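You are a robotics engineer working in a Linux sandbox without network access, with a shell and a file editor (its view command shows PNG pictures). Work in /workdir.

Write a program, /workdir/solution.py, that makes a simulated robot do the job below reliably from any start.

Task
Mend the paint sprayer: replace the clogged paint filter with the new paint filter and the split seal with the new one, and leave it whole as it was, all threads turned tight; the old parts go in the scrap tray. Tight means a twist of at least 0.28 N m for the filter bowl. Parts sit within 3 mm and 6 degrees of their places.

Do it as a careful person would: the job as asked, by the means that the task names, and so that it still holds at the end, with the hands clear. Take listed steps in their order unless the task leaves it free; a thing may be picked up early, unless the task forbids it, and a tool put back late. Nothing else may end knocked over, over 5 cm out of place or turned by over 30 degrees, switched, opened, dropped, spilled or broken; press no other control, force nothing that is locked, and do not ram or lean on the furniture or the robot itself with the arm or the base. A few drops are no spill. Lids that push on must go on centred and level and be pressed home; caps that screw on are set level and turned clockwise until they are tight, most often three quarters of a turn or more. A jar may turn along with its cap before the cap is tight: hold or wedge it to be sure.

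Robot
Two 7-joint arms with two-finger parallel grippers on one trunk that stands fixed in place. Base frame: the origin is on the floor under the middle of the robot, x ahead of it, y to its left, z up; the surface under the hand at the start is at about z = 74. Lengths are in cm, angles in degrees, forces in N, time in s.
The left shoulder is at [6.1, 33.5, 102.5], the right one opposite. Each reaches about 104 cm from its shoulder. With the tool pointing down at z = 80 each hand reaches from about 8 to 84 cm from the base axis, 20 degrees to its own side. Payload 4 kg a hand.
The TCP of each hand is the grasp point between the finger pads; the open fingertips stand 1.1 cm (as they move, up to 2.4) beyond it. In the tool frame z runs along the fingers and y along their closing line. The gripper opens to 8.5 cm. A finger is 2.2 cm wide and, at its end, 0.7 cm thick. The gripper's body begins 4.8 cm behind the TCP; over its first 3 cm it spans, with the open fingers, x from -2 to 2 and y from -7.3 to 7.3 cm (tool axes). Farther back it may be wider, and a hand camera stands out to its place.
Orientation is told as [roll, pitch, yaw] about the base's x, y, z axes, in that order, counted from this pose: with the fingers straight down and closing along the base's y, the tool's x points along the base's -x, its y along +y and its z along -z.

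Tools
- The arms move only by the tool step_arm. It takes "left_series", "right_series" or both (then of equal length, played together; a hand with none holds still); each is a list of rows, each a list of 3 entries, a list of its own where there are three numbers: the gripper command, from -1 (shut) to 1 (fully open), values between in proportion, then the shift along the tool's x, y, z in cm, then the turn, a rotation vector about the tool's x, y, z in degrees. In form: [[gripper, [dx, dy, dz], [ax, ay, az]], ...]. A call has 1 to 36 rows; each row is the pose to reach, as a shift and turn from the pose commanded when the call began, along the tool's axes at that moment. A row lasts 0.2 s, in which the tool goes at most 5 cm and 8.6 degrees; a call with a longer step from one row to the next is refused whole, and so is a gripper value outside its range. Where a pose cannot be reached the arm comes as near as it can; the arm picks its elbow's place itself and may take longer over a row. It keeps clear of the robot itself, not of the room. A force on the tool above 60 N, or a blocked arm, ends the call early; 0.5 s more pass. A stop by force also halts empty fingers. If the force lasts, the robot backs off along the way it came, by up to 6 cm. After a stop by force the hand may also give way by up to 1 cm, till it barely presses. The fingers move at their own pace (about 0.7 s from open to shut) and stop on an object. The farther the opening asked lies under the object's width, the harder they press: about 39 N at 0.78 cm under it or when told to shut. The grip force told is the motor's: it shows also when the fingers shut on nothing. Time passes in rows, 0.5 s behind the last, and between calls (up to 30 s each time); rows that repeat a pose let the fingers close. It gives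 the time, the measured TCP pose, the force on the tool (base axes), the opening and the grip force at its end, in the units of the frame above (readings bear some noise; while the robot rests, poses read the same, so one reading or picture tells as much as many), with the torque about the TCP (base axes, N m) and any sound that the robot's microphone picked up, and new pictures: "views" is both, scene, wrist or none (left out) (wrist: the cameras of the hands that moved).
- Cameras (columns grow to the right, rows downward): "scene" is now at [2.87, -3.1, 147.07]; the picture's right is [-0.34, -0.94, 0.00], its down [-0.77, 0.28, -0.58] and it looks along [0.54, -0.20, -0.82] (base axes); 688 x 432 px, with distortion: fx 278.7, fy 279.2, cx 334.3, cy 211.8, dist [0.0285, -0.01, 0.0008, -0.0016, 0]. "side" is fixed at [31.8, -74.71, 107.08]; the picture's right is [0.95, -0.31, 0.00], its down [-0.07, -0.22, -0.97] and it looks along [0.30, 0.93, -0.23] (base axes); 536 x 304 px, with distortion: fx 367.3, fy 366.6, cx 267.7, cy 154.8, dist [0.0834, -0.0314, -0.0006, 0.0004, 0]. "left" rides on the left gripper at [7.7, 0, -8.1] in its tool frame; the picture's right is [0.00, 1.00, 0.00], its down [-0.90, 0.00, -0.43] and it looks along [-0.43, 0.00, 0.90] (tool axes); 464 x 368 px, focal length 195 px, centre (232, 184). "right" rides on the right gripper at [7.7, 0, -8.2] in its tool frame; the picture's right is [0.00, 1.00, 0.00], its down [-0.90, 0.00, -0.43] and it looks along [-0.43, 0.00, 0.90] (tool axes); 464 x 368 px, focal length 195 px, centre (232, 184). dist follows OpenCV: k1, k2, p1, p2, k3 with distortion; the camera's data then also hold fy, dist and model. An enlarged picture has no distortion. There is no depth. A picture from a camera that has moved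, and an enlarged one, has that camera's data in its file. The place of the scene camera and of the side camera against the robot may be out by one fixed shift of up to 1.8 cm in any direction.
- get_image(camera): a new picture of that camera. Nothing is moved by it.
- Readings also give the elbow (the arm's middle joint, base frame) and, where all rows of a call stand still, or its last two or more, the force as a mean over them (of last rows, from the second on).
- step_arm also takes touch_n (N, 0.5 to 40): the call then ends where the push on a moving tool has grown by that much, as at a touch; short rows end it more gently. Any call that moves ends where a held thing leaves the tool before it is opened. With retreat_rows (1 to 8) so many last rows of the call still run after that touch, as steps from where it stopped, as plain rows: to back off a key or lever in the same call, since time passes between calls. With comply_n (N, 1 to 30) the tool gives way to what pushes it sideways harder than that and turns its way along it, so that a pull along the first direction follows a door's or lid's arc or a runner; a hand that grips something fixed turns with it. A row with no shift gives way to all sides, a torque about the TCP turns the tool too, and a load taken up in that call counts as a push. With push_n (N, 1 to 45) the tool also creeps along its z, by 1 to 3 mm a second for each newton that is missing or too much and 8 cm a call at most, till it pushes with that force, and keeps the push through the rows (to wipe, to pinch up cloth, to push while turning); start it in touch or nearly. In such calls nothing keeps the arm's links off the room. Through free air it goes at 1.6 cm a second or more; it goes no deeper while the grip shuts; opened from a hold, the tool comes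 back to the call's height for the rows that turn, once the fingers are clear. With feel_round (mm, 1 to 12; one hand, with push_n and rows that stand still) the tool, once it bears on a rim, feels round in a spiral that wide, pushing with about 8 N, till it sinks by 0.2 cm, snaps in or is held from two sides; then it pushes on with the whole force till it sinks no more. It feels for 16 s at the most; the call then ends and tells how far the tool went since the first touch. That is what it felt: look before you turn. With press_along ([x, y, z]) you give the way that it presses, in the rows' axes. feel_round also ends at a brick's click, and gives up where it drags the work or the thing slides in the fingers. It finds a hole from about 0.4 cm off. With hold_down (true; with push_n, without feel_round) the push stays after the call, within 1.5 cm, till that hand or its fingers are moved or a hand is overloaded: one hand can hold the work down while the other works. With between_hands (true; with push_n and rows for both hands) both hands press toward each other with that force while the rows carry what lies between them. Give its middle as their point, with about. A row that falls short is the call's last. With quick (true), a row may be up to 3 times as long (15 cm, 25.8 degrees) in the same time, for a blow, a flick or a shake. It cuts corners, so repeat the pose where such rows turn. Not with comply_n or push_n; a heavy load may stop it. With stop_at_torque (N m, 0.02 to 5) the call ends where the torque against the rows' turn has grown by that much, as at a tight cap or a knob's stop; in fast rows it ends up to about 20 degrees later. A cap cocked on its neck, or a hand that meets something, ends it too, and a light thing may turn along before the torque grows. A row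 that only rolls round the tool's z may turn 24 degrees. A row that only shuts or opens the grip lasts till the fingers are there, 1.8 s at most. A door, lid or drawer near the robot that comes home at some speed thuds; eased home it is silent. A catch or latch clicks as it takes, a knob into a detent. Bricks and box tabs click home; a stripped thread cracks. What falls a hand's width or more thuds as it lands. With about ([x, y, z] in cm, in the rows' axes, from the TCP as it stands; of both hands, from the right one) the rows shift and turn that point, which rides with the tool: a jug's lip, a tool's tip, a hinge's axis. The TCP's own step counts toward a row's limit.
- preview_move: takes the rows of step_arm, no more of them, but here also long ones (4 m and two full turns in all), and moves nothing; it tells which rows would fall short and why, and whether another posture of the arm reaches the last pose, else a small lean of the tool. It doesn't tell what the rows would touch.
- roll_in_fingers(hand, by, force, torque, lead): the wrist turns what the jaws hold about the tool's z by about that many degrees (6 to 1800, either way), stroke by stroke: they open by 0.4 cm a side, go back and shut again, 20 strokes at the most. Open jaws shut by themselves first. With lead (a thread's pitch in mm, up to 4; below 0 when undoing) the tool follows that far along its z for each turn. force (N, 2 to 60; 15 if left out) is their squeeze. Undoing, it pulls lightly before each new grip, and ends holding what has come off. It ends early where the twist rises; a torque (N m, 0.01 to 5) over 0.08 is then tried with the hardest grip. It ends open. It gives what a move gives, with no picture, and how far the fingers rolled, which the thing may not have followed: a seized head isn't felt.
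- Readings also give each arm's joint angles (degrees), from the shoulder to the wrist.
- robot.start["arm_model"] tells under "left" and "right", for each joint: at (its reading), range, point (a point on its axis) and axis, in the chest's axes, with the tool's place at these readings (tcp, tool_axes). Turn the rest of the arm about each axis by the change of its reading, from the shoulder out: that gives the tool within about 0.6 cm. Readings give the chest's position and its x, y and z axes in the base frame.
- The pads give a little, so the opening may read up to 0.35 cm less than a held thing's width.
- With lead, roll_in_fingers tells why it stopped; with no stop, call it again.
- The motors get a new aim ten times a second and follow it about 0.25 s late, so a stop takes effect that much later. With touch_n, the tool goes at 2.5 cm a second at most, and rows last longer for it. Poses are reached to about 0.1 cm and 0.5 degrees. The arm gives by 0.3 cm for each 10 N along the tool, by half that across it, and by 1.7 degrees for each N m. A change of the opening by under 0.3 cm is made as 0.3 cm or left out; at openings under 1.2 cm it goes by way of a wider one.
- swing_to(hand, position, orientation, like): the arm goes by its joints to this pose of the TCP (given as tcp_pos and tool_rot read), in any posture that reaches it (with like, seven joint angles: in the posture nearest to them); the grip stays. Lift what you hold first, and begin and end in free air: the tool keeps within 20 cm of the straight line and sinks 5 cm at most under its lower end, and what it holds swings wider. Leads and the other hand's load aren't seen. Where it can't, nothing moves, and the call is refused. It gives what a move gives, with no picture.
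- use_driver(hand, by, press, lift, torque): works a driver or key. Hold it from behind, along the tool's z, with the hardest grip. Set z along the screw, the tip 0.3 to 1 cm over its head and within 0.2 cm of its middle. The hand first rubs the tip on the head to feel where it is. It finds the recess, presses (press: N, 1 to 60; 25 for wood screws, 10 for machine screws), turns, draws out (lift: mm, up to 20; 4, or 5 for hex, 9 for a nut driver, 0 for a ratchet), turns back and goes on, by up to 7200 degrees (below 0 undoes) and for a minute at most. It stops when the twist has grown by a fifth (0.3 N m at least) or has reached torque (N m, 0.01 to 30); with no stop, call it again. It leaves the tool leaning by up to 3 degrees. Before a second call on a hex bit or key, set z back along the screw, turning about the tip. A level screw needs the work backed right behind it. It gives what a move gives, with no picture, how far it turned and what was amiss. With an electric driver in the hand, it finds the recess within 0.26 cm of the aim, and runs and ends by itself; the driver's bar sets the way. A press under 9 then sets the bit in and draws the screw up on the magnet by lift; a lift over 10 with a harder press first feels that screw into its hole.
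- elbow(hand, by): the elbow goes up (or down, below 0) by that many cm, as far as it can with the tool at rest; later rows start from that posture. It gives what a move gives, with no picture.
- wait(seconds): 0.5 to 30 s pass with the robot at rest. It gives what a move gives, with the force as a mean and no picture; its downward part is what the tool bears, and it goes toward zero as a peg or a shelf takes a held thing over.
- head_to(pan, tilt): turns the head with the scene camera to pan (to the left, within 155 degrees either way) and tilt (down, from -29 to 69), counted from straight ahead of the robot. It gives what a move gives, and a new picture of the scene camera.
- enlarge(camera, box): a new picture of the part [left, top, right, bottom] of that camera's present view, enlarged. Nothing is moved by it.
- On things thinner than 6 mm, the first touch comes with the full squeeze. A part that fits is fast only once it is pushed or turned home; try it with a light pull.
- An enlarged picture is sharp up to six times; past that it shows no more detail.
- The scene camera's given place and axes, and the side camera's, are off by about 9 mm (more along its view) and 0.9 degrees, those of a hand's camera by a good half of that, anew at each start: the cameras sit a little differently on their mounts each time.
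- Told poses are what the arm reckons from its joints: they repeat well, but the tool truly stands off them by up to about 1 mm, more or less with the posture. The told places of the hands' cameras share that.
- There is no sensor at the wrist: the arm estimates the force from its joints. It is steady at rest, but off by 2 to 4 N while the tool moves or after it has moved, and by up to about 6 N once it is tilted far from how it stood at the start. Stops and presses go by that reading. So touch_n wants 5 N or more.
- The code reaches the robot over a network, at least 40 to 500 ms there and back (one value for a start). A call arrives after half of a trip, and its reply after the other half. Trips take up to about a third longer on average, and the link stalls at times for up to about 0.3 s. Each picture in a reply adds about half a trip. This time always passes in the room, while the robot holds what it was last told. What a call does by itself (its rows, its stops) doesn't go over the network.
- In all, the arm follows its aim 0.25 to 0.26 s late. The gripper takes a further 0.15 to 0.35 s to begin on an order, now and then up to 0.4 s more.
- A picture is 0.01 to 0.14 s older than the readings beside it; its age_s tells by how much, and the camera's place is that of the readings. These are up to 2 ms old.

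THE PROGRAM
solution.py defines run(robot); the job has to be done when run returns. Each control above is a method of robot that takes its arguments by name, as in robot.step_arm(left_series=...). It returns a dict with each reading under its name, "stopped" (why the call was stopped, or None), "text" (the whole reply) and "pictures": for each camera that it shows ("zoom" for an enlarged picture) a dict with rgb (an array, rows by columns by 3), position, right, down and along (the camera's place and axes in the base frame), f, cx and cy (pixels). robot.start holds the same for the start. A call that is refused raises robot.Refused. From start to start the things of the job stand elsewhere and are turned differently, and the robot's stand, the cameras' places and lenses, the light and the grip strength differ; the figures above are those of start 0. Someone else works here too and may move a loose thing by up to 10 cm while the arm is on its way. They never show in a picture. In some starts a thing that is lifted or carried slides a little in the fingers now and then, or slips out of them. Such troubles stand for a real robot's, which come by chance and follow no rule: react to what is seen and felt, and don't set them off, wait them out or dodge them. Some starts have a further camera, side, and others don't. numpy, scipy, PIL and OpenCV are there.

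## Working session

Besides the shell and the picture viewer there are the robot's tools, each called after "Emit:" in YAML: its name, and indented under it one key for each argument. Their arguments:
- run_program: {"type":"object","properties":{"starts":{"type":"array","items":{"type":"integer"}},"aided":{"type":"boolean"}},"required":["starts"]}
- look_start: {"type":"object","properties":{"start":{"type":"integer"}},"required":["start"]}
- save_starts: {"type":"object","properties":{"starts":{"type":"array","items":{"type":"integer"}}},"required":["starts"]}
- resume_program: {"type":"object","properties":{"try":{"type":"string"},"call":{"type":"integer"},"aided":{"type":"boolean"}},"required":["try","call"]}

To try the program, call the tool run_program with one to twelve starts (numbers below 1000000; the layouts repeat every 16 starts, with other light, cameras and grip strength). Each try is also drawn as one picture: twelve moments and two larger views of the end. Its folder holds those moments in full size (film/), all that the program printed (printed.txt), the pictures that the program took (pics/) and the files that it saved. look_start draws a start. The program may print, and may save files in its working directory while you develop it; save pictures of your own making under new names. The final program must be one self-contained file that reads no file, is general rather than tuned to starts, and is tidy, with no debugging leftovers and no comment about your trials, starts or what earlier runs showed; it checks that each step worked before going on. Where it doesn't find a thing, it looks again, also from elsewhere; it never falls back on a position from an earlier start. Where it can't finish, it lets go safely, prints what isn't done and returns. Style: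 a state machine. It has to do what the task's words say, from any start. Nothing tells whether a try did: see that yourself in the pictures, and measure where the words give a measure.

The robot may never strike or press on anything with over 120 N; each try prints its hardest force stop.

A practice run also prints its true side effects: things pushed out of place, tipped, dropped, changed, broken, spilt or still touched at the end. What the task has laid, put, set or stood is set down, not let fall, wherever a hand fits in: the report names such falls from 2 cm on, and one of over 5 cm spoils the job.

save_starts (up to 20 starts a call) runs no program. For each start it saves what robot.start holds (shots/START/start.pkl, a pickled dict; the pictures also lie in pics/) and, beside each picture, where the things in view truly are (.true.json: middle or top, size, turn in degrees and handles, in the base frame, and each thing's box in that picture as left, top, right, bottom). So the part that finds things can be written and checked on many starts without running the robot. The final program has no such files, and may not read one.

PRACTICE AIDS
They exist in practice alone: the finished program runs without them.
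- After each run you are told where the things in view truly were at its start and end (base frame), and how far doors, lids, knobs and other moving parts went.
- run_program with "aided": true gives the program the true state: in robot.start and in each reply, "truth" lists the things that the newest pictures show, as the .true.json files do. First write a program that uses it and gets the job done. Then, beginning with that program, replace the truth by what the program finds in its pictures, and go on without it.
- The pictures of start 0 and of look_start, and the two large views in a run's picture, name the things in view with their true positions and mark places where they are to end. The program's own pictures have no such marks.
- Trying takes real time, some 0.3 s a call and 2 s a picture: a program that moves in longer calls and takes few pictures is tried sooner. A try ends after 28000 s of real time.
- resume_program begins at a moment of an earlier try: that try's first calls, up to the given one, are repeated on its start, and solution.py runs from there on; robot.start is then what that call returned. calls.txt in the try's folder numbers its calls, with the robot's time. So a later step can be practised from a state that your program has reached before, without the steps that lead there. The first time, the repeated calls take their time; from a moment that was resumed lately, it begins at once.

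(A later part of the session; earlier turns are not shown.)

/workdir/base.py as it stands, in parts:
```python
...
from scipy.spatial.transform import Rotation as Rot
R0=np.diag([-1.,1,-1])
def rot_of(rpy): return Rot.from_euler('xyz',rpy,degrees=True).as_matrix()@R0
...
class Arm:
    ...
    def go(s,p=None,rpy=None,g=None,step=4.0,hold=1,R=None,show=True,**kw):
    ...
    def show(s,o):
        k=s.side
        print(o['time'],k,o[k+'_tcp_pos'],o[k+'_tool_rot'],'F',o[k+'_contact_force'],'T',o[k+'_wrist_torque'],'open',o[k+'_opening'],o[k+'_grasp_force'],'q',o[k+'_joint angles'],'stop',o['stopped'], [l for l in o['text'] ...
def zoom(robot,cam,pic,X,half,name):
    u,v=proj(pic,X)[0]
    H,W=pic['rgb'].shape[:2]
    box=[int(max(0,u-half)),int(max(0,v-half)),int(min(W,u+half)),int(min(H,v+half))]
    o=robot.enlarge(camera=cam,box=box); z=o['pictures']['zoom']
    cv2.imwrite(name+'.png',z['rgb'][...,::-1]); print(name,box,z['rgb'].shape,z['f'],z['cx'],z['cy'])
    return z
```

Emit:
run_program:
  starts: [0]
  aided: true

```text
start 0: the program ran to its end; ended at 16 s after 9 calls; force stops 0; side effects: none; picture: runs/002_start0/film.png
truly, at the start (base frame, cm): new seal middle [66.5, -7.5, 76.6], turned 180.0 degrees; new paint filter middle [60.7, -2.3, 77.6], turned 95.0 degrees; filter bowl middle [59.0, 5.0, 84.6], turned -90.0 degrees; scrap tray top [50.8, -17.5, 74.4], turned -93.0 degrees; scrap tray middle [50.8, -17.5, 75.5], turned -93.0 degrees; tub of joint compound middle [52.0, -57.0, 93.5], turned -76.0 degrees
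truly, at the end (base frame, cm): new seal middle [66.5, -7.5, 76.6], turned 180.0 degrees; new paint filter middle [60.7, -2.3, 77.6], turned 95.0 degrees; filter bowl middle [59.0, 5.0, 84.6], turned -90.0 degrees; scrap tray top [50.8, -17.5, 74.4], turned -93.0 degrees; scrap tray middle [50.8, -17.5, 75.5], turned -93.0 degrees; leaflet middle [95.4, 0.2, 87.3], turned -90.0 degrees
tilt': 0, 'foot_top_z': [88.0, 99.0]}]
3.64 times; it has an f, cx and cy of its own
{'position': array([  2.87,  -3.1 , 147.07]), 'right': array([-0.344, -0.939,  0.   ]), 'down': array([-0.7662,  0.2807, -0.578 ]), 'along': array([ 0.5427, -0.1988, -0.816 ]), 'f': 1014.1, 'cx': 744.8, 'cy': 583.2, 'age_s': 0.087} (433, 688, 3)
side [242, 138, 342, 238] (306, 536, 3) 1126.6 193.8 51.6
5.4 left [34.99, 35.02, 115.0] [0.0, 0.0, -0.1] F [-0.4, 0.2, 0.7] T [-0.14, -0.08, 0.01] open 8.51 0.0 q [-78.4, 25.7, -109.6, 89.1, 24.4, 99.2, 151.1] stop None ["left joints allow a turn about the tool's z of: [50.0, -360.0]"]
8.4 right [61.97, 0.12, 99.95] [-0.3, -34.8, 0.1] F [-0.4, -1.1, 2.1] T [0.41, 0.12, 0.09] open 8.51 0.0 q [21.5, 35.8, -33.0, 81.8, 56.7, 54.0, 104.6] stop None ["right joints allow a turn about the tool's z of: [360.0, -70.0]"]
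11.3 right [68.04, -7.5, 87.98] [0.0, 0.0, 0.0] F [0.6, -0.8, -0.7] T [0.08, 0.08, 0.02] open 8.51 0.2 q [11.3, 63.8, -40.7, 39.6, 36.0, 84.6, 144.0] stop None ["right joints allow a turn about the tool's z of: [340.0, -30.0]"]
block [161, 100, 301, 240] (368, 464, 3) 513.1 234.6 220.8
15.2 right [62.64, -7.51, 89.2] [-0.2, -0.2, 54.2] F [0.1, -0.3, 0.3] T [0.07, 0.18, 0.03] open 8.51 0.1 q [0.9, 78.0, -99.3, 56.7, 85.1, 104.0, 175.0] stop None ['right hand out of reach, approached as far as the arm can: row 8 (row 8: joint 7 at its end (1 is at the shoulder); short by 0.6 cm and 6.0 degrees)', "right joints allow a turn about the tool's z of: [360.0, 0.0]"]
bowl [189, 104, 429, 344] (368, 464, 3) 299.3 113.9 122.7
time: 15.2
left_tcp_pos: [34.98, 35.0, 115.01]
left_tool_rot: [0.0, 0.1, -0.1]
left_contact_force: [0.5, 0.1, 1.5]
left_wrist_torque: [-0.08, 0.01, 0.03]
left_opening: 8.51
left_grasp_force: 0.1
left_joint angles: [-78.3, 25.6, -109.5, 89.0, 24.4, 99.3, 151.1]
left_elbow: [8.2, 50.6, 140.71]
right_tcp_pos: [62.64, -7.51, 89.2]
right_tool_rot: [-0.2, -0.2, 54.2]
right_contact_force: [0.1, -0.3, 0.3]
right_wrist_torque: [0.07, 0.18, 0.03]
right_opening: 8.51
right_grasp_force: 0.1
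right_joint angles: [0.9, 78.0, -99.3, 56.7, 85.1, 104.0, 175.0]
right_elbow: [46.98, -33.6, 111.81]
right hand out of reach, approached as far as the arm can: row 8 (row 8: joint 7 at its end (1 is at the shoulder); short by 0.6 cm and 6.0 degrees)
right joints allow a turn about the tool's z of: [360.0, 0.0]
chest position: [0.02, 0.0, 102.47]
chest axes: [[1.0, 0.0, 0.0], [0.0, 1.0, 0.0], [0.0, 0.0, 1.0]]
head pan, tilt: [-20.1, 54.7]
```

```bash
cd /workdir; ls -R runs/002_start0; cat runs/002_start0/calls.txt | cut -c1-200; cat > mont.py <<'E'
import sys
from PIL import Image, ImageDraw
out=sys.argv[1]; cols=int(sys.argv[2]); sc=float(sys.argv[3]); fs=sys.argv[4:]
ims=[Image.open(f).convert('RGB') for f in fs]
ims=[i.resize((int(i.width*sc),int(i.height*sc)),Image.LANCZOS) for i in ims]
w=max(i.width for i in ims); h=max(i.height for i in ims)
W=Image.new('RGB',(w*cols,h*((len(ims)+cols-1)//cols)))
for k,i in enumerate(ims):
    ImageDraw.Draw(i).text((3,3),'/'.join(fs[k].split('/')[-3:]).replace('/pics','').replace('runs/',''),fill='yellow')
    W.paste(i,((k%cols)*w,(k//cols)*h))
W.save(out)
E
d=runs/002_start0; python3 mont.py /tmp/m.png 2 1.4 $d/card.png $d/card2.png $d/side.png $d/block.png
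```

```text
runs/002_start0:
block.png
bowl.png
calls.txt
card.png
card2.png
film
film.png
pics
printed.txt
side.png
solution.py

runs/002_start0/film:
00_0s.png
01_0s.png
02_5s.png
03_5s.png
04_5s.png
05_5s.png
06_11s.png
07_11s.png
08_11s.png
09_11s.png
10_16s.png
11_16s.png

runs/002_start0/pics:
000_left.json
000_left.png
000_right.json
000_right.png
000_scene.json
000_scene.png
000_side.json
000_side.png
001_zoom.json
001_zoom.png
002_zoom.json
002_zoom.png
005_right.json
005_right.png
006_zoom.json
006_zoom.png
007_right.json
007_right.png
009_zoom.json
009_zoom.png
010_right.json
010_right.png
011_zoom.json
011_zoom.png
1 0.2 s enlarge
2 0.9 s enlarge
3 5.4 s step_arm
4 8.4 s step_arm
5 9.0 s enlarge
6 11.3 s step_arm
7 12.0 s enlarge
8 15.2 s step_arm
9 15.8 s enlarge
```

View /tmp/m.png

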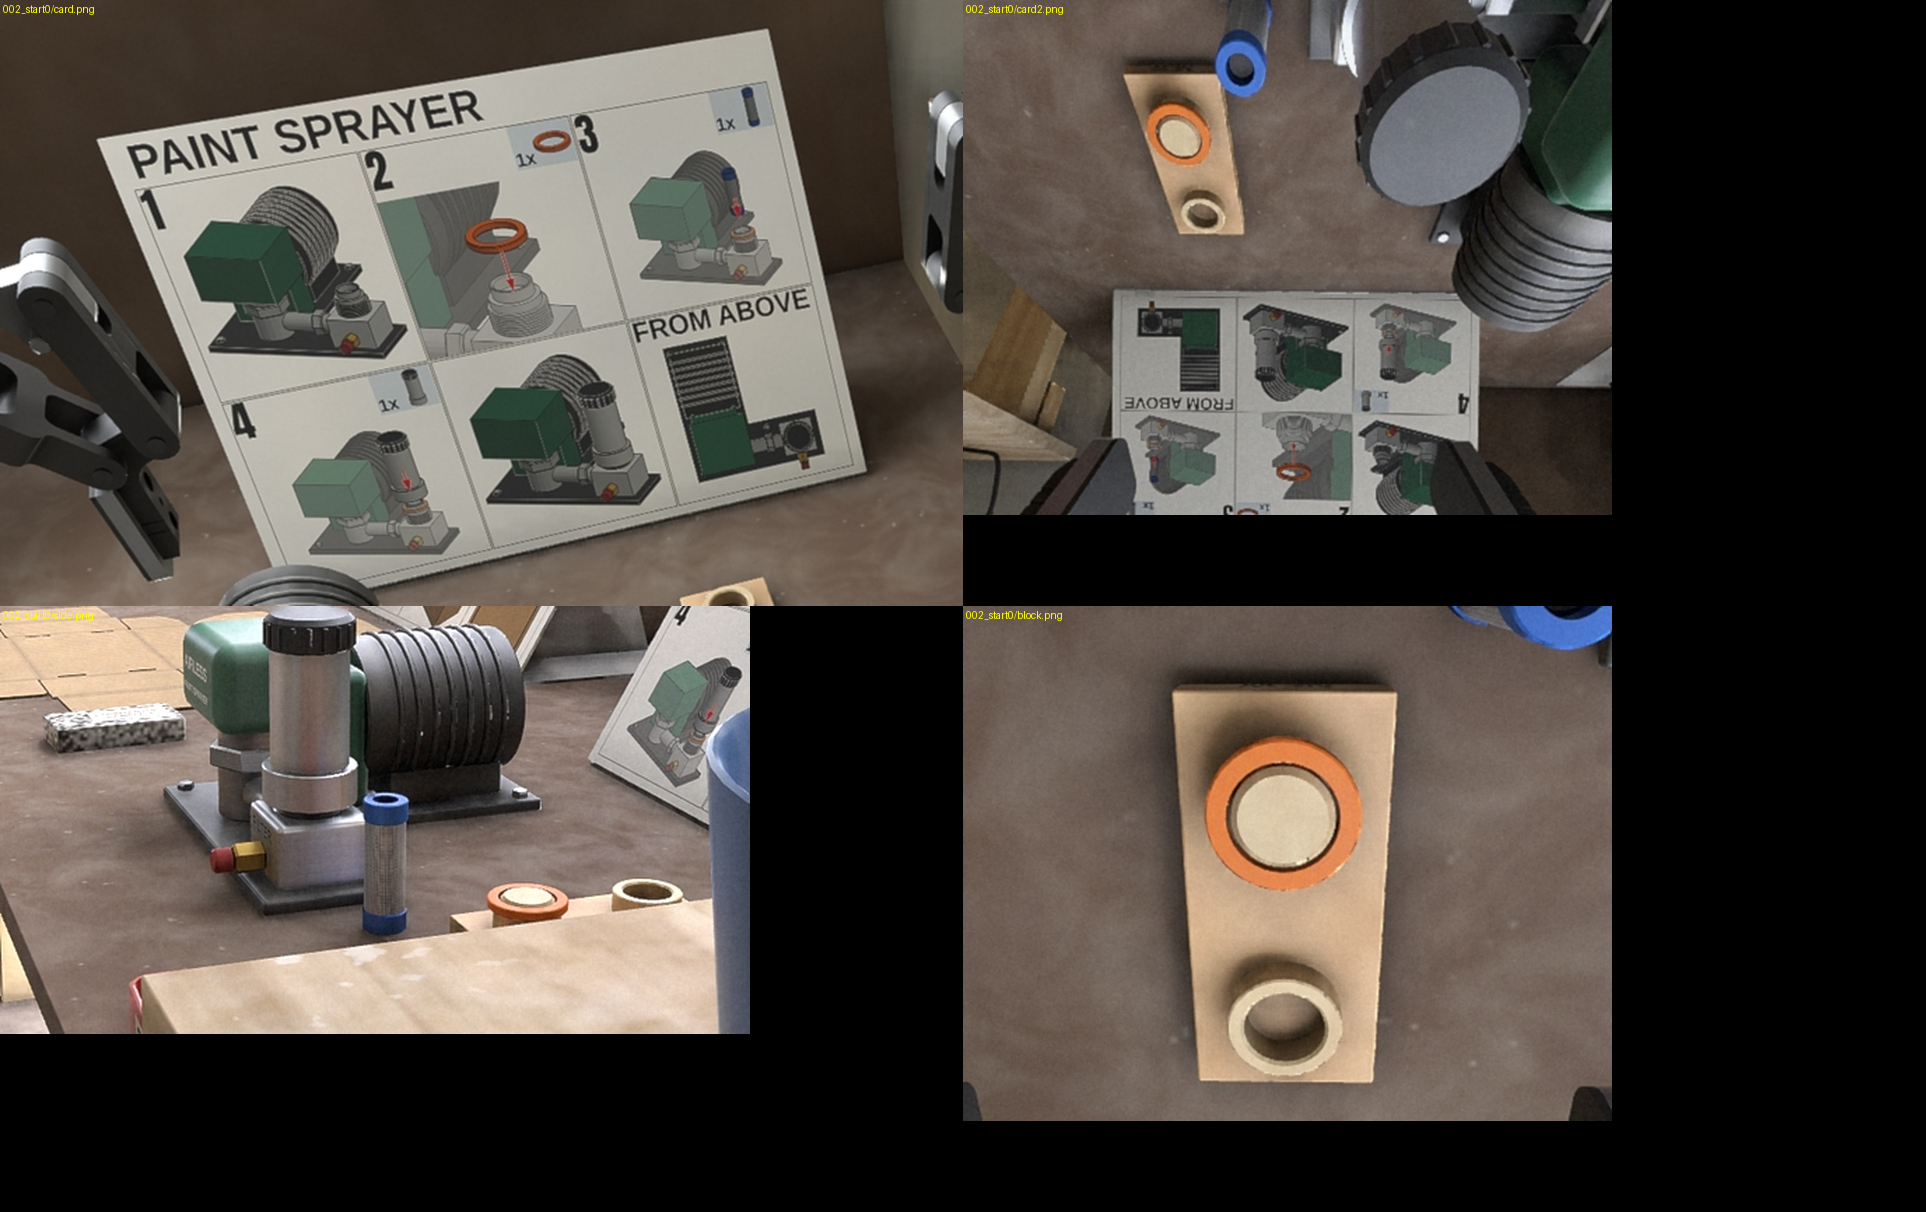

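```bash
cd /workdir; cat > exp.py <<'E'
def tr(o,names=None):
    t=o.get('truth')
    if t is None: return
    if isinstance(t,dict): t=t.get('things',t)
    for x in t:
        if 'centre' in x and (names is None or x['name'] in names): print('   T',x['name'],x['centre'],x['size'],x['yaw'],x['tilt'],x['foot_top_z'])
def run(robot):
    s=robot.start
    L=Arm(robot,'left'); R=Arm(robot,'right')
    R.go([50,-20,100],[0,0,0])
    o=L.go([59,5,97],[0,0,0],views='wrist')
    zoom(robot,'left',o['pictures']['left'],[59,5,90],60,'top')
    o=L.go([59,5,89],g=0.7,views='both')
    o=L.go(g=-1,hold=3,views='both'); tr(o,['filter bowl'])
    for k in range(6):
        rows=[[-1,[0,0,0],[0,0,-8*i]] for i in range(1,6)]
        rows+=[rows[-1]]*2
        o=robot.step_arm(left_series=rows,views='scene'); L.show(o); tr(o,['filter bowl'])
E
cat base.py exp.py > solution.py
```

```text
(no output)
```

Emit:
run_program:
  starts: [0]
  aided: true

```text
start 0: the program ran to its end; ended at 25 s after 11 calls; force stops 0; side effects: sprayer bowl is still touched; picture: runs/003_start0/film.png
truly, at the start (base frame, cm): new seal middle [66.5, -7.5, 76.6], turned 180.0 degrees; new paint filter middle [60.7, -2.3, 77.6], turned 95.0 degrees; filter bowl middle [59.0, 5.0, 84.6], turned -90.0 degrees; scrap tray top [50.8, -17.5, 74.4], turned -93.0 degrees; scrap tray middle [50.8, -17.5, 75.5], turned -93.0 degrees; tub of joint compound middle [52.0, -57.0, 93.5], turned -76.0 degrees
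truly, at the end (base frame, cm): new seal middle [66.5, -7.5, 76.6], turned 180.0 degrees; new paint filter middle [60.7, -2.3, 77.6], turned 95.0 degrees; filter bowl middle [59.0, 5.0, 84.7], turned 150.0 degrees; scrap tray top [50.8, -17.5, 74.4], turned -93.0 degrees; scrap tray middle [50.8, -17.5, 75.5], turned -93.0 degrees; leaflet middle [95.4, 0.2, 87.3], turned -90.0 degrees; countertop sample middle [55.0, 39.5, 74.9], turned 3.0 degrees; tub of joint compound middle [52.0, -57.0, 93.5], turned -76.0 degrees; door sample middle [70.0, 39.5, 74.9], turned -4.0 degrees
0.0, 55.2, 14.2, 81.9, 144.4] stop None ["left joints allow a turn about the tool's z of: [40.0, -350.0]"]
top [170, 128, 290, 248] (368, 464, 3) 598.6 238.1 171.7
6.9 left [59.03, 5.0, 88.98] [0.1, 0.1, -0.1] F [-0.6, -0.2, 0.8] T [-0.11, -0.08, -0.03] open 7.24 0.0 q [18.7, 48.6, -19.7, 63.7, 15.6, 70.2, 142.7] stop None ["left joints allow a turn about the tool's z of: [50.0, -360.0]"]
9.6 left [59.02, 5.0, 89.05] [0.0, 0.1, -0.1] F [-1.1, 0.2, 3.0] T [0.15, 0.06, 0.11] open 4.97 38.9 q [18.7, 48.5, -19.7, 63.7, 15.6, 70.2, 142.7] stop None ["left joints allow a turn about the tool's z of: [50.0, -360.0]"]
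   T filter bowl [59.0, 5.0, 84.6] [5.4, 5.4, 10.8] -90.0 0 [79.2, 90.0]
12.2 left [59.01, 5.07, 89.05] [0.1, 0.2, 40.0] F [-1.8, 1.6, 0.7] T [-0.73, -0.82, 0.06] open 4.97 38.7 q [23.2, 47.3, -9.4, 64.1, 7.2, 69.3, 107.8] stop None ["left joints allow a turn about the tool's z of: [90.0, -320.0]"]
   T filter bowl [59.0, 5.0, 84.6] [5.4, 5.4, 10.8] -50.0 0 [79.2, 90.0]
14.7 left [58.96, 5.1, 89.04] [0.3, 0.0, 80.0] F [-2.7, 0.6, 4.0] T [0.24, 0.39, 0.08] open 4.97 38.2 q [27.3, 46.8, -0.6, 64.2, 0.4, 69.2, 72.2] stop None ["left joints allow a turn about the tool's z of: [130.0, -280.0]"]
   T filter bowl [59.0, 5.0, 84.6] [5.4, 5.4, 10.8] -10.0 0 [79.2, 90.0]
17.2 left [58.88, 5.07, 89.06] [0.3, 0.1, 120.1] F [-3.3, 1.4, 2.0] T [-0.03, 0.42, -0.01] open 4.97 39.0 q [32.4, 46.6, 10.1, 65.0, -8.1, 69.1, 37.4] stop None ["left joints allow a turn about the tool's z of: [170.0, -240.0]"]
   T filter bowl [59.0, 5.0, 84.7] [5.4, 5.4, 10.8] 30.0 0 [79.3, 90.1]
19.7 left [58.85, 5.03, 89.08] [0.2, -0.3, 159.9] F [-1.7, 2.2, 0.5] T [-0.26, 0.13, 0.02] open 4.97 38.4 q [36.4, 47.2, 18.7, 65.0, -14.8, 70.3, 1.7] stop None ["left joints allow a turn about the tool's z of: [210.0, -200.0]"]
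   T filter bowl [59.0, 5.0, 84.7] [5.4, 5.4, 10.8] 70.0 0 [79.3, 90.1]
22.2 left [58.86, 4.98, 89.07] [0.0, -0.4, -160.0] F [-5.5, 2.6, 1.5] T [-0.59, -0.45, 0.06] open 4.97 38.8 q [40.3, 48.2, 27.3, 65.1, -21.4, 71.7, -34.2] stop None ["left joints allow a turn about the tool's z of: [250.0, -160.0]"]
   T filter bowl [59.0, 5.0, 84.7] [5.4, 5.4, 10.8] 110.0 0 [79.3, 90.1]
24.8 left [58.9, 4.94, 89.06] [-0.2, -0.1, -120.2] F [-5.0, 2.6, 1.2] T [-0.53, -0.3, 0.05] open 4.97 38.6 q [44.8, 50.0, 37.3, 65.2, -29.0, 73.8, -69.5] stop None ["left joints allow a turn about the tool's z of: [290.0, -120.0]"]
   T filter bowl [59.0, 5.0, 84.7] [5.4, 5.4, 10.8] 150.0 0 [79.3, 90.1]
```

```bash
cd /workdir; cat > exp.py <<'E'
def tr(o,names=None):
    t=o.get('truth')
    if t is None: return
    if isinstance(t,dict): t=t.get('things',t)
    for x in t:
        if 'centre' in x and (names is None or x['name'] in names): print('   T',x['name'],x['centre'],x['size'],x['yaw'],x['tilt'],x['foot_top_z'])
def run(robot):
    s=robot.start
    L=Arm(robot,'left'); R=Arm(robot,'right')
    L.go(g=0.6,hold=2)
    L.go([59,5,89],[0,0,150]); L.go([59,5,89],[0,0,90])
    for k in range(6):
        o=robot.roll_in_fingers(hand='left',by=-180,force=30,lead=-2); L.show(o)
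        print([ (k,v) for k,v in o.items() if not k.startswith(('left_','right_','chest','head','time','text','truth'))])
        o2=robot.get_image(camera='scene'); tr(o2,['filter bowl'])
        if o['left_opening']<5.2: break
E
cat base.py exp.py > solution.py
```

```text
(no output)
```

Emit:
resume_program:
  try: "003_start0"
  call: 11
  aided: true

```text
start 0: the program ran to its end; ended at 172 s after 15 calls; force stops 0; side effects: none; picture: runs/004_start0/film.png
truly, at the start (base frame, cm): new seal middle [66.5, -7.5, 76.6], turned 180.0 degrees; new paint filter middle [60.7, -2.3, 77.6], turned 95.0 degrees; filter bowl middle [59.0, 5.0, 84.6], turned -90.0 degrees; scrap tray top [50.8, -17.5, 74.4], turned -93.0 degrees; scrap tray middle [50.8, -17.5, 75.5], turned -93.0 degrees; tub of joint compound middle [52.0, -57.0, 93.5], turned -76.0 degrees
truly, at the end (base frame, cm): new seal middle [66.5, -7.5, 76.6], turned 180.0 degrees; new paint filter middle [60.7, -2.3, 77.6], turned 95.0 degrees; filter bowl middle [59.0, 5.0, 85.3], turned 149.0 degrees; scrap tray top [50.8, -17.5, 74.4], turned -93.0 degrees; scrap tray middle [50.8, -17.5, 75.5], turned -93.0 degrees; leaflet middle [95.4, 0.2, 87.3], turned -90.0 degrees; countertop sample middle [55.0, 39.5, 74.9], turned 3.0 degrees; tub of joint compound middle [52.0, -57.0, 93.5], turned -76.0 degrees; door sample middle [70.0, 39.5, 74.9], turned -4.0 degrees
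.5, 47.1, 16.7, 65.0, -13.0, 69.5, 10.3] stop None ["left joints allow a turn about the tool's z of: [200.0, -210.0]"]
33.9 left [59.1, 5.11, 88.96] [-0.3, 0.0, 90.2] F [-0.3, 0.3, 0.7] T [-0.22, 0.0, 0.04] open 6.84 0.0 q [28.4, 46.6, 1.5, 64.9, -1.0, 68.3, 62.8] stop None ["left joints allow a turn about the tool's z of: [140.0, -270.0]"]
46.5 left [58.96, 4.96, 89.1] [-0.1, 0.1, -89.4] F [0.0, 0.2, 0.6] T [-0.15, -0.07, 0.02] open 7.33 0.0 q [46.0, 50.5, 40.2, 65.4, -31.0, 74.3, -99.1] stop None ['fingers rolled: -180.0', 'strokes: 2']
[('stopped', None), ('fingers rolled', -180.0), ('strokes', 2), ('pictures', {})]
   T filter bowl [59.0, 5.0, 84.8] [5.4, 5.4, 10.8] -31.0 0 [79.4, 90.2]
68.4 left [58.93, 5.02, 89.23] [-0.2, 0.2, -29.5] F [0.5, 0.6, 0.5] T [-0.03, 0.2, 0.02] open 7.24 0.1 q [48.9, 52.5, 48.3, 65.4, -37.6, 77.2, -155.2] stop None ['fingers rolled: -180.0', 'strokes: 2']
[('stopped', None), ('fingers rolled', -180.0), ('strokes', 2), ('pictures', {})]
   T filter bowl [59.0, 5.0, 84.9] [5.4, 5.4, 10.8] 149.0 0 [79.5, 90.3]
101.3 left [58.96, 4.99, 89.46] [-0.3, -0.3, -29.5] F [-0.6, 1.0, 1.9] T [-0.15, -0.08, -0.04] open 7.36 0.1 q [47.5, 51.0, 44.3, 65.8, -34.5, 75.3, -156.8] stop None ['fingers rolled: -180.0', 'strokes: 3']
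[('stopped', None), ('fingers rolled', -180.0), ('strokes', 3), ('pictures', {})]
   T filter bowl [59.0, 5.0, 85.0] [5.4, 5.4, 10.8] -31.0 0 [79.6, 90.4]
124.7 left [58.91, 5.01, 89.54] [0.2, -0.3, -29.5] F [0.1, 2.1, 1.7] T [-0.32, -0.03, 0.04] open 7.36 0.0 q [46.9, 50.3, 42.0, 65.9, -32.1, 74.5, -158.2] stop None ['fingers rolled: -180.0', 'strokes: 2']
[('stopped', None), ('fingers rolled', -180.0), ('strokes', 2), ('pictures', {})]
   T filter bowl [59.0, 5.0, 85.1] [5.4, 5.4, 10.8] 148.0 0 [79.7, 90.5]
147.7 left [58.96, 5.01, 89.75] [-0.1, -0.1, -29.5] F [-0.1, 1.7, 1.0] T [-0.3, 0.05, -0.08] open 7.36 0.1 q [45.8, 49.9, 39.9, 65.2, -30.7, 74.7, -159.2] stop None ['fingers rolled: -180.0', 'strokes: 2']
[('stopped', None), ('fingers rolled', -180.0), ('strokes', 2), ('pictures', {})]
   T filter bowl [59.0, 5.0, 85.2] [5.4, 5.4, 10.8] -32.0 0 [79.8, 90.6]
171.5 left [58.95, 5.04, 89.94] [-0.1, 0.1, -29.3] F [0.9, 0.2, 1.4] T [-0.05, 0.13, 0.05] open 7.36 0.0 q [45.1, 49.6, 38.5, 64.8, -29.5, 74.8, -160.0] stop None ['fingers rolled: -180.0', 'strokes: 2']
[('stopped', None), ('fingers rolled', -180.0), ('strokes', 2), ('pictures', {})]
   T filter bowl [59.0, 5.0, 85.3] [5.4, 5.4, 10.8] 149.0 0 [79.9, 90.7]
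```

```bash
cd /workdir; cat >> base.py <<'E'
def tr(o,names=None):
    t=o.get('truth')
    if t is None: return
    for x in t:
        if 'centre' in x and (names is None or any(n in x['name'] for n in names)): print('   T',x['name'],x['centre'],x['size'],x['yaw'],x['tilt'],x['foot_top_z'])
def extra(o): print([ (k,v) for k,v in o.items() if not k.startswith(('left_','right_','chest','head','time','text','truth','pictures'))])
E
cat > exp.py <<'E'
def run(robot):
    s=robot.start
    L=Arm(robot,'left'); R=Arm(robot,'right')
    for k in range(8):
        o=robot.roll_in_fingers(hand='left',by=-180,force=30,lead=-2); L.show(o)
        o2=robot.get_image(camera='scene'); tr(o2,['filter bowl'])
        if o['left_opening']<5.2: break
    print(o['text'])
E
cat base.py exp.py > solution.py; tail -3 runs/004_start0/calls.txt
```

```text
24 148.2 s get_image
25 171.5 s roll_in_fingers
26 171.9 s get_image
```

Emit:
resume_program:
  try: "004_start0"
  call: 26
  aided: true

```text
start 0: the program ran to its end; ended at 218 s after 4 calls; force stops 0; side effects: sprayer bowl is still touched; picture: runs/005_start0/film.png
truly, at the start (base frame, cm): new seal middle [66.5, -7.5, 76.6], turned 180.0 degrees; new paint filter middle [60.7, -2.3, 77.6], turned 95.0 degrees; filter bowl middle [59.0, 5.0, 84.6], turned -90.0 degrees; scrap tray top [50.8, -17.5, 74.4], turned -93.0 degrees; scrap tray middle [50.8, -17.5, 75.5], turned -93.0 degrees; tub of joint compound middle [52.0, -57.0, 93.5], turned -76.0 degrees
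truly, at the end (base frame, cm): new seal middle [66.5, -7.5, 76.6], turned 180.0 degrees; new paint filter middle [60.7, -2.3, 77.6], turned 95.0 degrees; filter bowl middle [59.0, 5.0, 85.8], turned 148.0 degrees; scrap tray top [50.8, -17.5, 74.4], turned -93.0 degrees; scrap tray middle [50.8, -17.5, 75.5], turned -93.0 degrees; leaflet middle [95.4, 0.2, 87.3], turned -90.0 degrees; tub of joint compound middle [52.0, -57.0, 93.5], turned -76.0 degrees; countertop sample middle [55.0, 39.5, 74.9], turned 3.0 degrees; door sample middle [70.0, 39.5, 74.9], turned -4.0 degrees
196.1 left [58.94, 5.03, 90.15] [-0.1, 0.2, -29.5] F [-1.0, 0.5, 1.8] T [-0.03, -0.16, 0.03] open 7.36 0.0 q [44.7, 49.3, 37.4, 64.4, -28.5, 75.0, -160.5] stop None ['fingers rolled: -180.0', 'strokes: 2']
   T filter bowl [59.0, 5.0, 85.4] [5.4, 5.4, 10.8] -32.0 0 [80.0, 90.8]
216.9 left [58.83, 5.1, 90.66] [-0.3, 0.0, -29.4] F [-0.9, 0.6, -1.5] T [-0.1, -0.12, -0.03] open 4.97 38.6 q [44.3, 48.6, 36.7, 64.5, -27.9, 75.2, -160.9] stop it has come off its thread and is still held ['fingers rolled: -180.0', 'strokes: 2', 'stopped: it has come off its thread and is still held']
   T filter bowl [59.0, 5.0, 85.8] [5.4, 5.4, 10.8] 148.0 0 [80.4, 91.2]
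time: 216.9
left_tcp_pos: [58.83, 5.1, 90.66]
left_tool_rot: [-0.3, 0.0, -29.4]
left_contact_force: [-0.9, 0.6, -1.5]
left_wrist_torque: [-0.1, -0.12, -0.03]
left_opening: 4.97
left_grasp_force: 38.6
left_joint angles: [44.3, 48.6, 36.7, 64.5, -27.9, 75.2, -160.9]
left_elbow: [29.2, 11.22, 130.01]
right_tcp_pos: [50.01, -19.99, 99.96]
right_tool_rot: [0.1, 0.0, -0.2]
right_contact_force: [-0.3, -2.2, 1.5]
right_wrist_torque: [0.18, 0.03, -0.01]
right_opening: 8.51
right_grasp_force: 0.1
right_joint angles: [-12.2, 29.3, -45.3, 85.5, 21.2, 73.9, 144.6]
right_elbow: [25.6, -38.0, 139.41]
chest position: [0.02, 0.0, 102.47]
chest axes: [[1.0, 0.0, 0.0], [0.0, 1.0, 0.0], [0.0, 0.0, 1.0]]
head pan, tilt: [-20.1, 54.7]
fingers rolled: -180.0
strokes: 2
stopped: it has come off its thread and is still held
```

```bash
cd /workdir; cut -c1-260 runs/005_start0/printed.txt | head -30
```

```text
196.1 left [58.94, 5.03, 90.15] [-0.1, 0.2, -29.5] F [-1.0, 0.5, 1.8] T [-0.03, -0.16, 0.03] open 7.36 0.0 q [44.7, 49.3, 37.4, 64.4, -28.5, 75.0, -160.5] stop None ['fingers rolled: -180.0', 'strokes: 2']
   T filter bowl [59.0, 5.0, 85.4] [5.4, 5.4, 10.8] -32.0 0 [80.0, 90.8]
216.9 left [58.83, 5.1, 90.66] [-0.3, 0.0, -29.4] F [-0.9, 0.6, -1.5] T [-0.1, -0.12, -0.03] open 4.97 38.6 q [44.3, 48.6, 36.7, 64.5, -27.9, 75.2, -160.9] stop it has come off its thread and is still held ['fingers rolled: -180.0', 'strokes: 2', 'stopped: it 
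   T filter bowl [59.0, 5.0, 85.8] [5.4, 5.4, 10.8] 148.0 0 [80.4, 91.2]
time: 216.9
left_tcp_pos: [58.83, 5.1, 90.66]
left_tool_rot: [-0.3, 0.0, -29.4]
left_contact_force: [-0.9, 0.6, -1.5]
left_wrist_torque: [-0.1, -0.12, -0.03]
left_opening: 4.97
left_grasp_force: 38.6
left_joint angles: [44.3, 48.6, 36.7, 64.5, -27.9, 75.2, -160.9]
left_elbow: [29.2, 11.22, 130.01]
right_tcp_pos: [50.01, -19.99, 99.96]
right_tool_rot: [0.1, 0.0, -0.2]
right_contact_force: [-0.3, -2.2, 1.5]
right_wrist_torque: [0.18, 0.03, -0.01]
right_opening: 8.51
right_grasp_force: 0.1
right_joint angles: [-12.2, 29.3, -45.3, 85.5, 21.2, 73.9, 144.6]
right_elbow: [25.6, -38.0, 139.41]
chest position: [0.02, 0.0, 102.47]
chest axes: [[1.0, 0.0, 0.0], [0.0, 1.0, 0.0], [0.0, 0.0, 1.0]]
head pan, tilt: [-20.1, 54.7]
fingers rolled: -180.0
strokes: 2
stopped: it has come off its thread and is still held
```

```bash
cd /workdir; tail -2 runs/005_start0/calls.txt; cat > exp.py <<'E'
def run(robot):
    s=robot.start
    L=Arm(robot,'left'); R=Arm(robot,'right'); L.g=-1
    L.go(L.p+[0,0,3],step=1)
    o=L.go(L.p+[0,0,9],step=2,views='both'); tr(o)
    o=robot.get_image(camera='side'); zoom(robot,'side',o['pictures']['side'],[59,5,86],45,'side')
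    o=L.go([48,30,103])
    o=robot.get_image(camera='side'); tr(o); zoom(robot,'side',o['pictures']['side'],[59,5,83],26,'side2')
    o=R.go([58,5,94],[0,0,0],views='wrist')
    zoom(robot,'right',o['pictures']['right'],[59,5,83],50,'a')
    o=R.go([57,-2,88],[45,0,0],views='wrist',g=1)
    zoom(robot,'right',o['pictures']['right'],[59,5,83],80,'b')
E
cat base.py exp.py > solution.py
```

```text
29 216.9 s roll_in_fingers
30 217.3 s get_image
```

Emit:
resume_program:
  try: "005_start0"
  call: 30
  aided: true

```text
start 0: the program crashed; ended at 226 s after 6 calls; force stops 0; side effects: sprayer bowl is still touched; picture: runs/006_start0/film.png
truly, at the start (base frame, cm): new seal middle [66.5, -7.5, 76.6], turned 180.0 degrees; new paint filter middle [60.7, -2.3, 77.6], turned 95.0 degrees; filter bowl middle [59.0, 5.0, 84.6], turned -90.0 degrees; scrap tray top [50.8, -17.5, 74.4], turned -93.0 degrees; scrap tray middle [50.8, -17.5, 75.5], turned -93.0 degrees; tub of joint compound middle [52.0, -57.0, 93.5], turned -76.0 degrees
truly, at the end (base frame, cm): new seal middle [66.5, -7.5, 76.6], turned 180.0 degrees; new paint filter middle [60.7, -2.3, 77.6], turned 95.0 degrees; filter bowl middle [48.1, 30.0, 98.3], turned 148.0 degrees; clogged paint filter middle [59.0, 5.0, 84.4], turned -90.0 degrees; split seal middle [59.0, 5.0, 81.0], turned -90.0 degrees; scrap tray top [50.8, -17.5, 74.4], turned -93.0 degrees; scrap tray middle [50.8, -17.5, 75.5], turned -93.0 degrees; countertop sample middle [55.0, 39.5, 74.9], turned 3.0 degrees; brown mailer right inner wall middle [59.0, 49.8, 74.1], turned to 0.0 degrees (shut 90.0, open 0.0); door sample middle [70.0, 39.5, 74.9], turned -4.0 degrees; tub of joint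 compound middle [52.0, -57.0, 93.5], turned -76.0 degrees; brown mailer right wall top middle [59.0, 53.3, 74.1], turned to 0.0 degrees (shut 90.0, open 0.0); brown mailer right front ear middle [49.8, 57.7, 74.1], turned to -0.0 degrees (shut 90.0, open 0.0); brown mailer right outer wall middle [59.0, 56.9, 74.1], turned to 0.0 degrees (shut 90.0, open 0.0); brown mailer right back ear middle [68.3, 57.7, 74.1], turned to 0.0 degrees (shut 90.0, open 0.0)
truly, parts that move: brown mailer right inner wall turns from 90 (shut) to 0 (open) degrees: 0 at the start, 0 to 0 on the way, 0 at the end; brown mailer right wall top turns from 90 (shut) to 0 (open) degrees: 0 at the start, 0 to 0 on the way, 0 at the end; brown mailer right front ear turns from 90 (shut) to 0 (open) degrees: -0 at the start, -0 to -0 on the way, -0 at the end; brown mailer right outer wall turns from 90 (shut) to 0 (open) degrees: 0 at the start, 0 to 0 on the way, 0 at the end; brown mailer right back ear turns from 90 (shut) to 0 (open) degrees: 0 at the start, 0 to 0 on the way, 0 at the end
9, 102.72] [-0.3, 0.1, -29.4] F [-0.5, 0.7, -0.2] T [-0.11, -0.19, 0.08] open 4.97 38.6 q [41.9, 44.5, 37.8, 48.7, -25.7, 93.3, -165.0] stop None ["left joints allow a turn about the tool's z of: [360.0, -10.0]"]
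   T new seal [66.5, -7.5, 76.6] [4.1, 4.1, 0.5] 180.0 0 [76.4, 76.9]
   T new paint filter [60.7, -2.3, 77.6] [2.4, 2.4, 7.2] 95.0 0 [74.0, 81.2]
   T filter bowl [58.9, 5.0, 97.9] [5.4, 5.4, 10.8] 148.0 0 [92.5, 103.3]
   T clogged paint filter [59.0, 5.0, 84.4] [2.4, 2.4, 7.2] -90.0 0 [80.8, 88.0]
   T split seal [59.0, 5.0, 81.0] [4.1, 4.1, 0.5] -90.0 0 [80.8, 81.3]
   T scrap tray [50.8, -17.5, 75.5] [13.0, 13.0, 3.0] -93.0 0 [74.0, 77.0]
   T tub of joint compound [52.0, -57.0, 93.5] [14.0, 13.3, 11.0] -76.0 0 [88.0, 99.0]
   T leaflet [95.4, 0.2, 87.3] [42.0, 19.3, 26.5] -90.0 0 [74.0, 100.5]
   T countertop sample [55.0, 39.5, 74.9] [10.0, 5.0, 1.9] 3.0 0 [74.0, 75.9]
side [228, 114, 318, 204] (306, 536, 3) 1249.5 250.0 138.8
225.4 left [47.95, 30.0, 103.02] [-0.3, 0.1, -29.4] F [-1.3, 0.6, -2.0] T [-0.11, -0.22, 0.08] open 4.97 38.8 q [35.2, 19.2, 43.6, 90.9, -13.7, 75.5, -140.3] stop None ["left joints allow a turn about the tool's z of: [340.0, -80.0]"]
   T new seal [66.5, -7.5, 76.6] [4.1, 4.1, 0.5] 180.0 0 [76.4, 76.9]
   T new paint filter [60.7, -2.3, 77.6] [2.4, 2.4, 7.2] 95.0 0 [74.0, 81.2]
   T filter bowl [48.1, 30.0, 98.2] [5.4, 5.4, 10.8] 148.0 0 [92.8, 103.6]
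   T clogged paint filter [59.0, 5.0, 84.4] [2.4, 2.4, 7.2] -90.0 0 [80.8, 88.0]
   T split seal [59.0, 5.0, 81.0] [4.1, 4.1, 0.5] -90.0 0 [80.8, 81.3]
   T scrap tray [50.8, -17.5, 75.5] [13.0, 13.0, 3.0] -93.0 0 [74.0, 77.0]
   T countertop sample [55.0, 39.5, 74.9] [10.0, 5.0, 1.9] 3.0 0 [74.0, 75.9]
Traceback (most recent call last):
  File "solution.py", line 60, in run
    o=robot.get_image(camera='side'); tr(o); zoom(robot,'side',o['pictures']['side'],[59,5,83],26,'side2')
                                      ~~^^^
  File "solution.py", line 51, in tr
    if 'centre' in x and (names is None or any(n in x['name'] for n in names)): print('   T',x['name'],x['centre'],x['size'],x['yaw'],x['tilt'],x['foot_top_z'])
                                                                                                                   ~^^^^^^^^
KeyError: 'size'
```

```bash
cd /workdir; d=runs/006_start0; cut -c1-200 $d/printed.txt | head -40;  python3 mont.py /tmp/m.png 2 1.5 $d/side.png $d/side2.png $d/a.png $d/b.png
```

```text
219.2 left [58.79, 5.07, 93.67] [-0.3, 0.1, -29.4] F [-0.1, 0.5, -1.4] T [0.03, -0.02, -0.08] open 4.97 38.7 q [44.1, 47.1, 37.2, 61.5, -27.1, 79.3, -161.9] stop None ["left joints allow a turn about 
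221.3 left [58.8, 5.09, 102.72] [-0.3, 0.1, -29.4] F [-0.5, 0.7, -0.2] T [-0.11, -0.19, 0.08] open 4.97 38.6 q [41.9, 44.5, 37.8, 48.7, -25.7, 93.3, -165.0] stop None ["left joints allow a turn about 
   T new seal [66.5, -7.5, 76.6] [4.1, 4.1, 0.5] 180.0 0 [76.4, 76.9]
   T new paint filter [60.7, -2.3, 77.6] [2.4, 2.4, 7.2] 95.0 0 [74.0, 81.2]
   T filter bowl [58.9, 5.0, 97.9] [5.4, 5.4, 10.8] 148.0 0 [92.5, 103.3]
   T clogged paint filter [59.0, 5.0, 84.4] [2.4, 2.4, 7.2] -90.0 0 [80.8, 88.0]
   T split seal [59.0, 5.0, 81.0] [4.1, 4.1, 0.5] -90.0 0 [80.8, 81.3]
   T scrap tray [50.8, -17.5, 75.5] [13.0, 13.0, 3.0] -93.0 0 [74.0, 77.0]
   T tub of joint compound [52.0, -57.0, 93.5] [14.0, 13.3, 11.0] -76.0 0 [88.0, 99.0]
   T leaflet [95.4, 0.2, 87.3] [42.0, 19.3, 26.5] -90.0 0 [74.0, 100.5]
   T countertop sample [55.0, 39.5, 74.9] [10.0, 5.0, 1.9] 3.0 0 [74.0, 75.9]
side [228, 114, 318, 204] (306, 536, 3) 1249.5 250.0 138.8
225.4 left [47.95, 30.0, 103.02] [-0.3, 0.1, -29.4] F [-1.3, 0.6, -2.0] T [-0.11, -0.22, 0.08] open 4.97 38.8 q [35.2, 19.2, 43.6, 90.9, -13.7, 75.5, -140.3] stop None ["left joints allow a turn about
   T new seal [66.5, -7.5, 76.6] [4.1, 4.1, 0.5] 180.0 0 [76.4, 76.9]
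   T new paint filter [60.7, -2.3, 77.6] [2.4, 2.4, 7.2] 95.0 0 [74.0, 81.2]
   T filter bowl [48.1, 30.0, 98.2] [5.4, 5.4, 10.8] 148.0 0 [92.8, 103.6]
   T clogged paint filter [59.0, 5.0, 84.4] [2.4, 2.4, 7.2] -90.0 0 [80.8, 88.0]
   T split seal [59.0, 5.0, 81.0] [4.1, 4.1, 0.5] -90.0 0 [80.8, 81.3]
   T scrap tray [50.8, -17.5, 75.5] [13.0, 13.0, 3.0] -93.0 0 [74.0, 77.0]
   T countertop sample [55.0, 39.5, 74.9] [10.0, 5.0, 1.9] 3.0 0 [74.0, 75.9]
Traceback (most recent call last):
  File "solution.py", line 60, in run
    o=robot.get_image(camera='side'); tr(o); zoom(robot,'side',o['pictures']['side'],[59,5,83],26,'side2')
                                      ~~^^^
  File "solution.py", line 51, in tr
    if 'centre' in x and (names is None or any(n in x['name'] for n in names)): print('   T',x['name'],x['centre'],x['size'],x['yaw'],x['tilt'],x['foot_top_z'])
                                                                                                                   ~^^^^^^^^
KeyError: 'size'Traceback (most recent call last):
  File "/workdir/mont.py", line 4, in <module>
    ims=[Image.open(f).convert('RGB') for f in fs]
         ~~~~~~~~~~^^^
    fp = builtins.open(filename, "rb")
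FileNotFoundError: [Errno 2] No such file or directory: 'runs/006_start0/side2.png'
```

View /tmp/m.png

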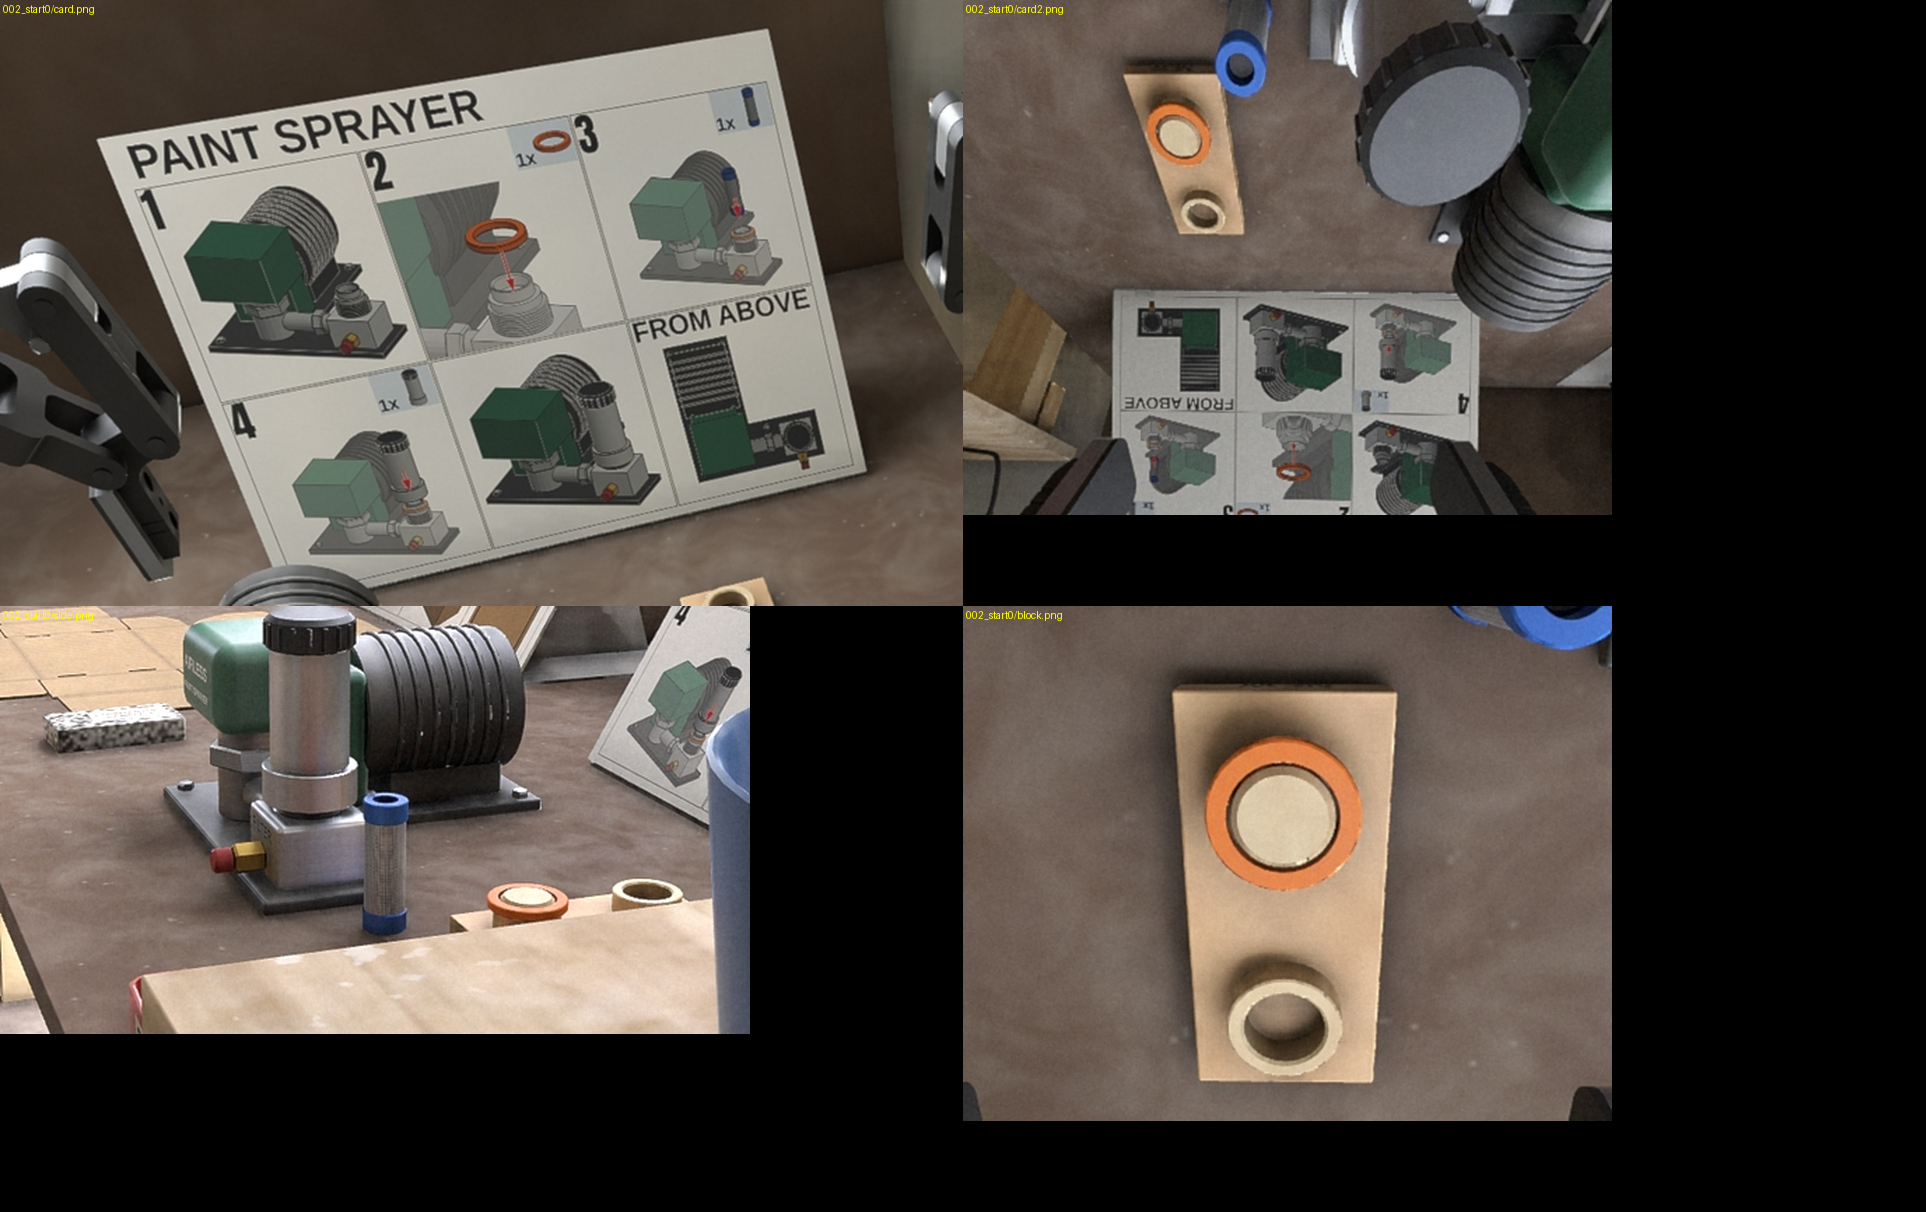

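```bash
cd /workdir; tail -2 runs/006_start0/calls.txt; python3 - <<'E'
s=open('base.py').read()
s=s.replace("if 'centre' in x and (names is None or","if 'size' in x and 'centre' in x and any(n in x['name'] for n in ('seal','filter','tray')) and (names is None or")
s=s.replace("R0=np.diag","import builtins\ndef print(*a):\n    with open('log.txt','a') as f: builtins.print(*a,file=f)\nR0=np.diag")
s=s.replace("""'q',o[k+'_joint angles'],'stop',o['stopped'], [l for l in o['text'].split('\\n') if not l.startswith(('left_','right_','chest','head','time'))])""","""'q7',o[k+'_joint angles'][6],o['stopped'] or '', *[l for l in o['text'].split('\\n') if not l.startswith(('left_','right_','chest','head','time','stopped')) and 'joints allow' not in l])""")
open('base.py','w').write(s)
E
cat > exp.py <<'E'
def run(robot):
    s=robot.start
    L=Arm(robot,'left'); R=Arm(robot,'right'); L.g=-1
    o=robot.get_image(camera='side'); zoom(robot,'side',o['pictures']['side'],[59,5,83],26,'side2')
    o=R.go([58,5,94],[0,0,0],views='wrist')
    zoom(robot,'right',o['pictures']['right'],[59,5,83],50,'a')
    o=R.go([57,-5,92],[45,0,0],views='wrist',g=1)
    zoom(robot,'right',o['pictures']['right'],[59,5,83],60,'b')
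E
cat base.py exp.py > solution.py
```

```text
35 225.4 s step_arm
36 225.7 s get_image
```

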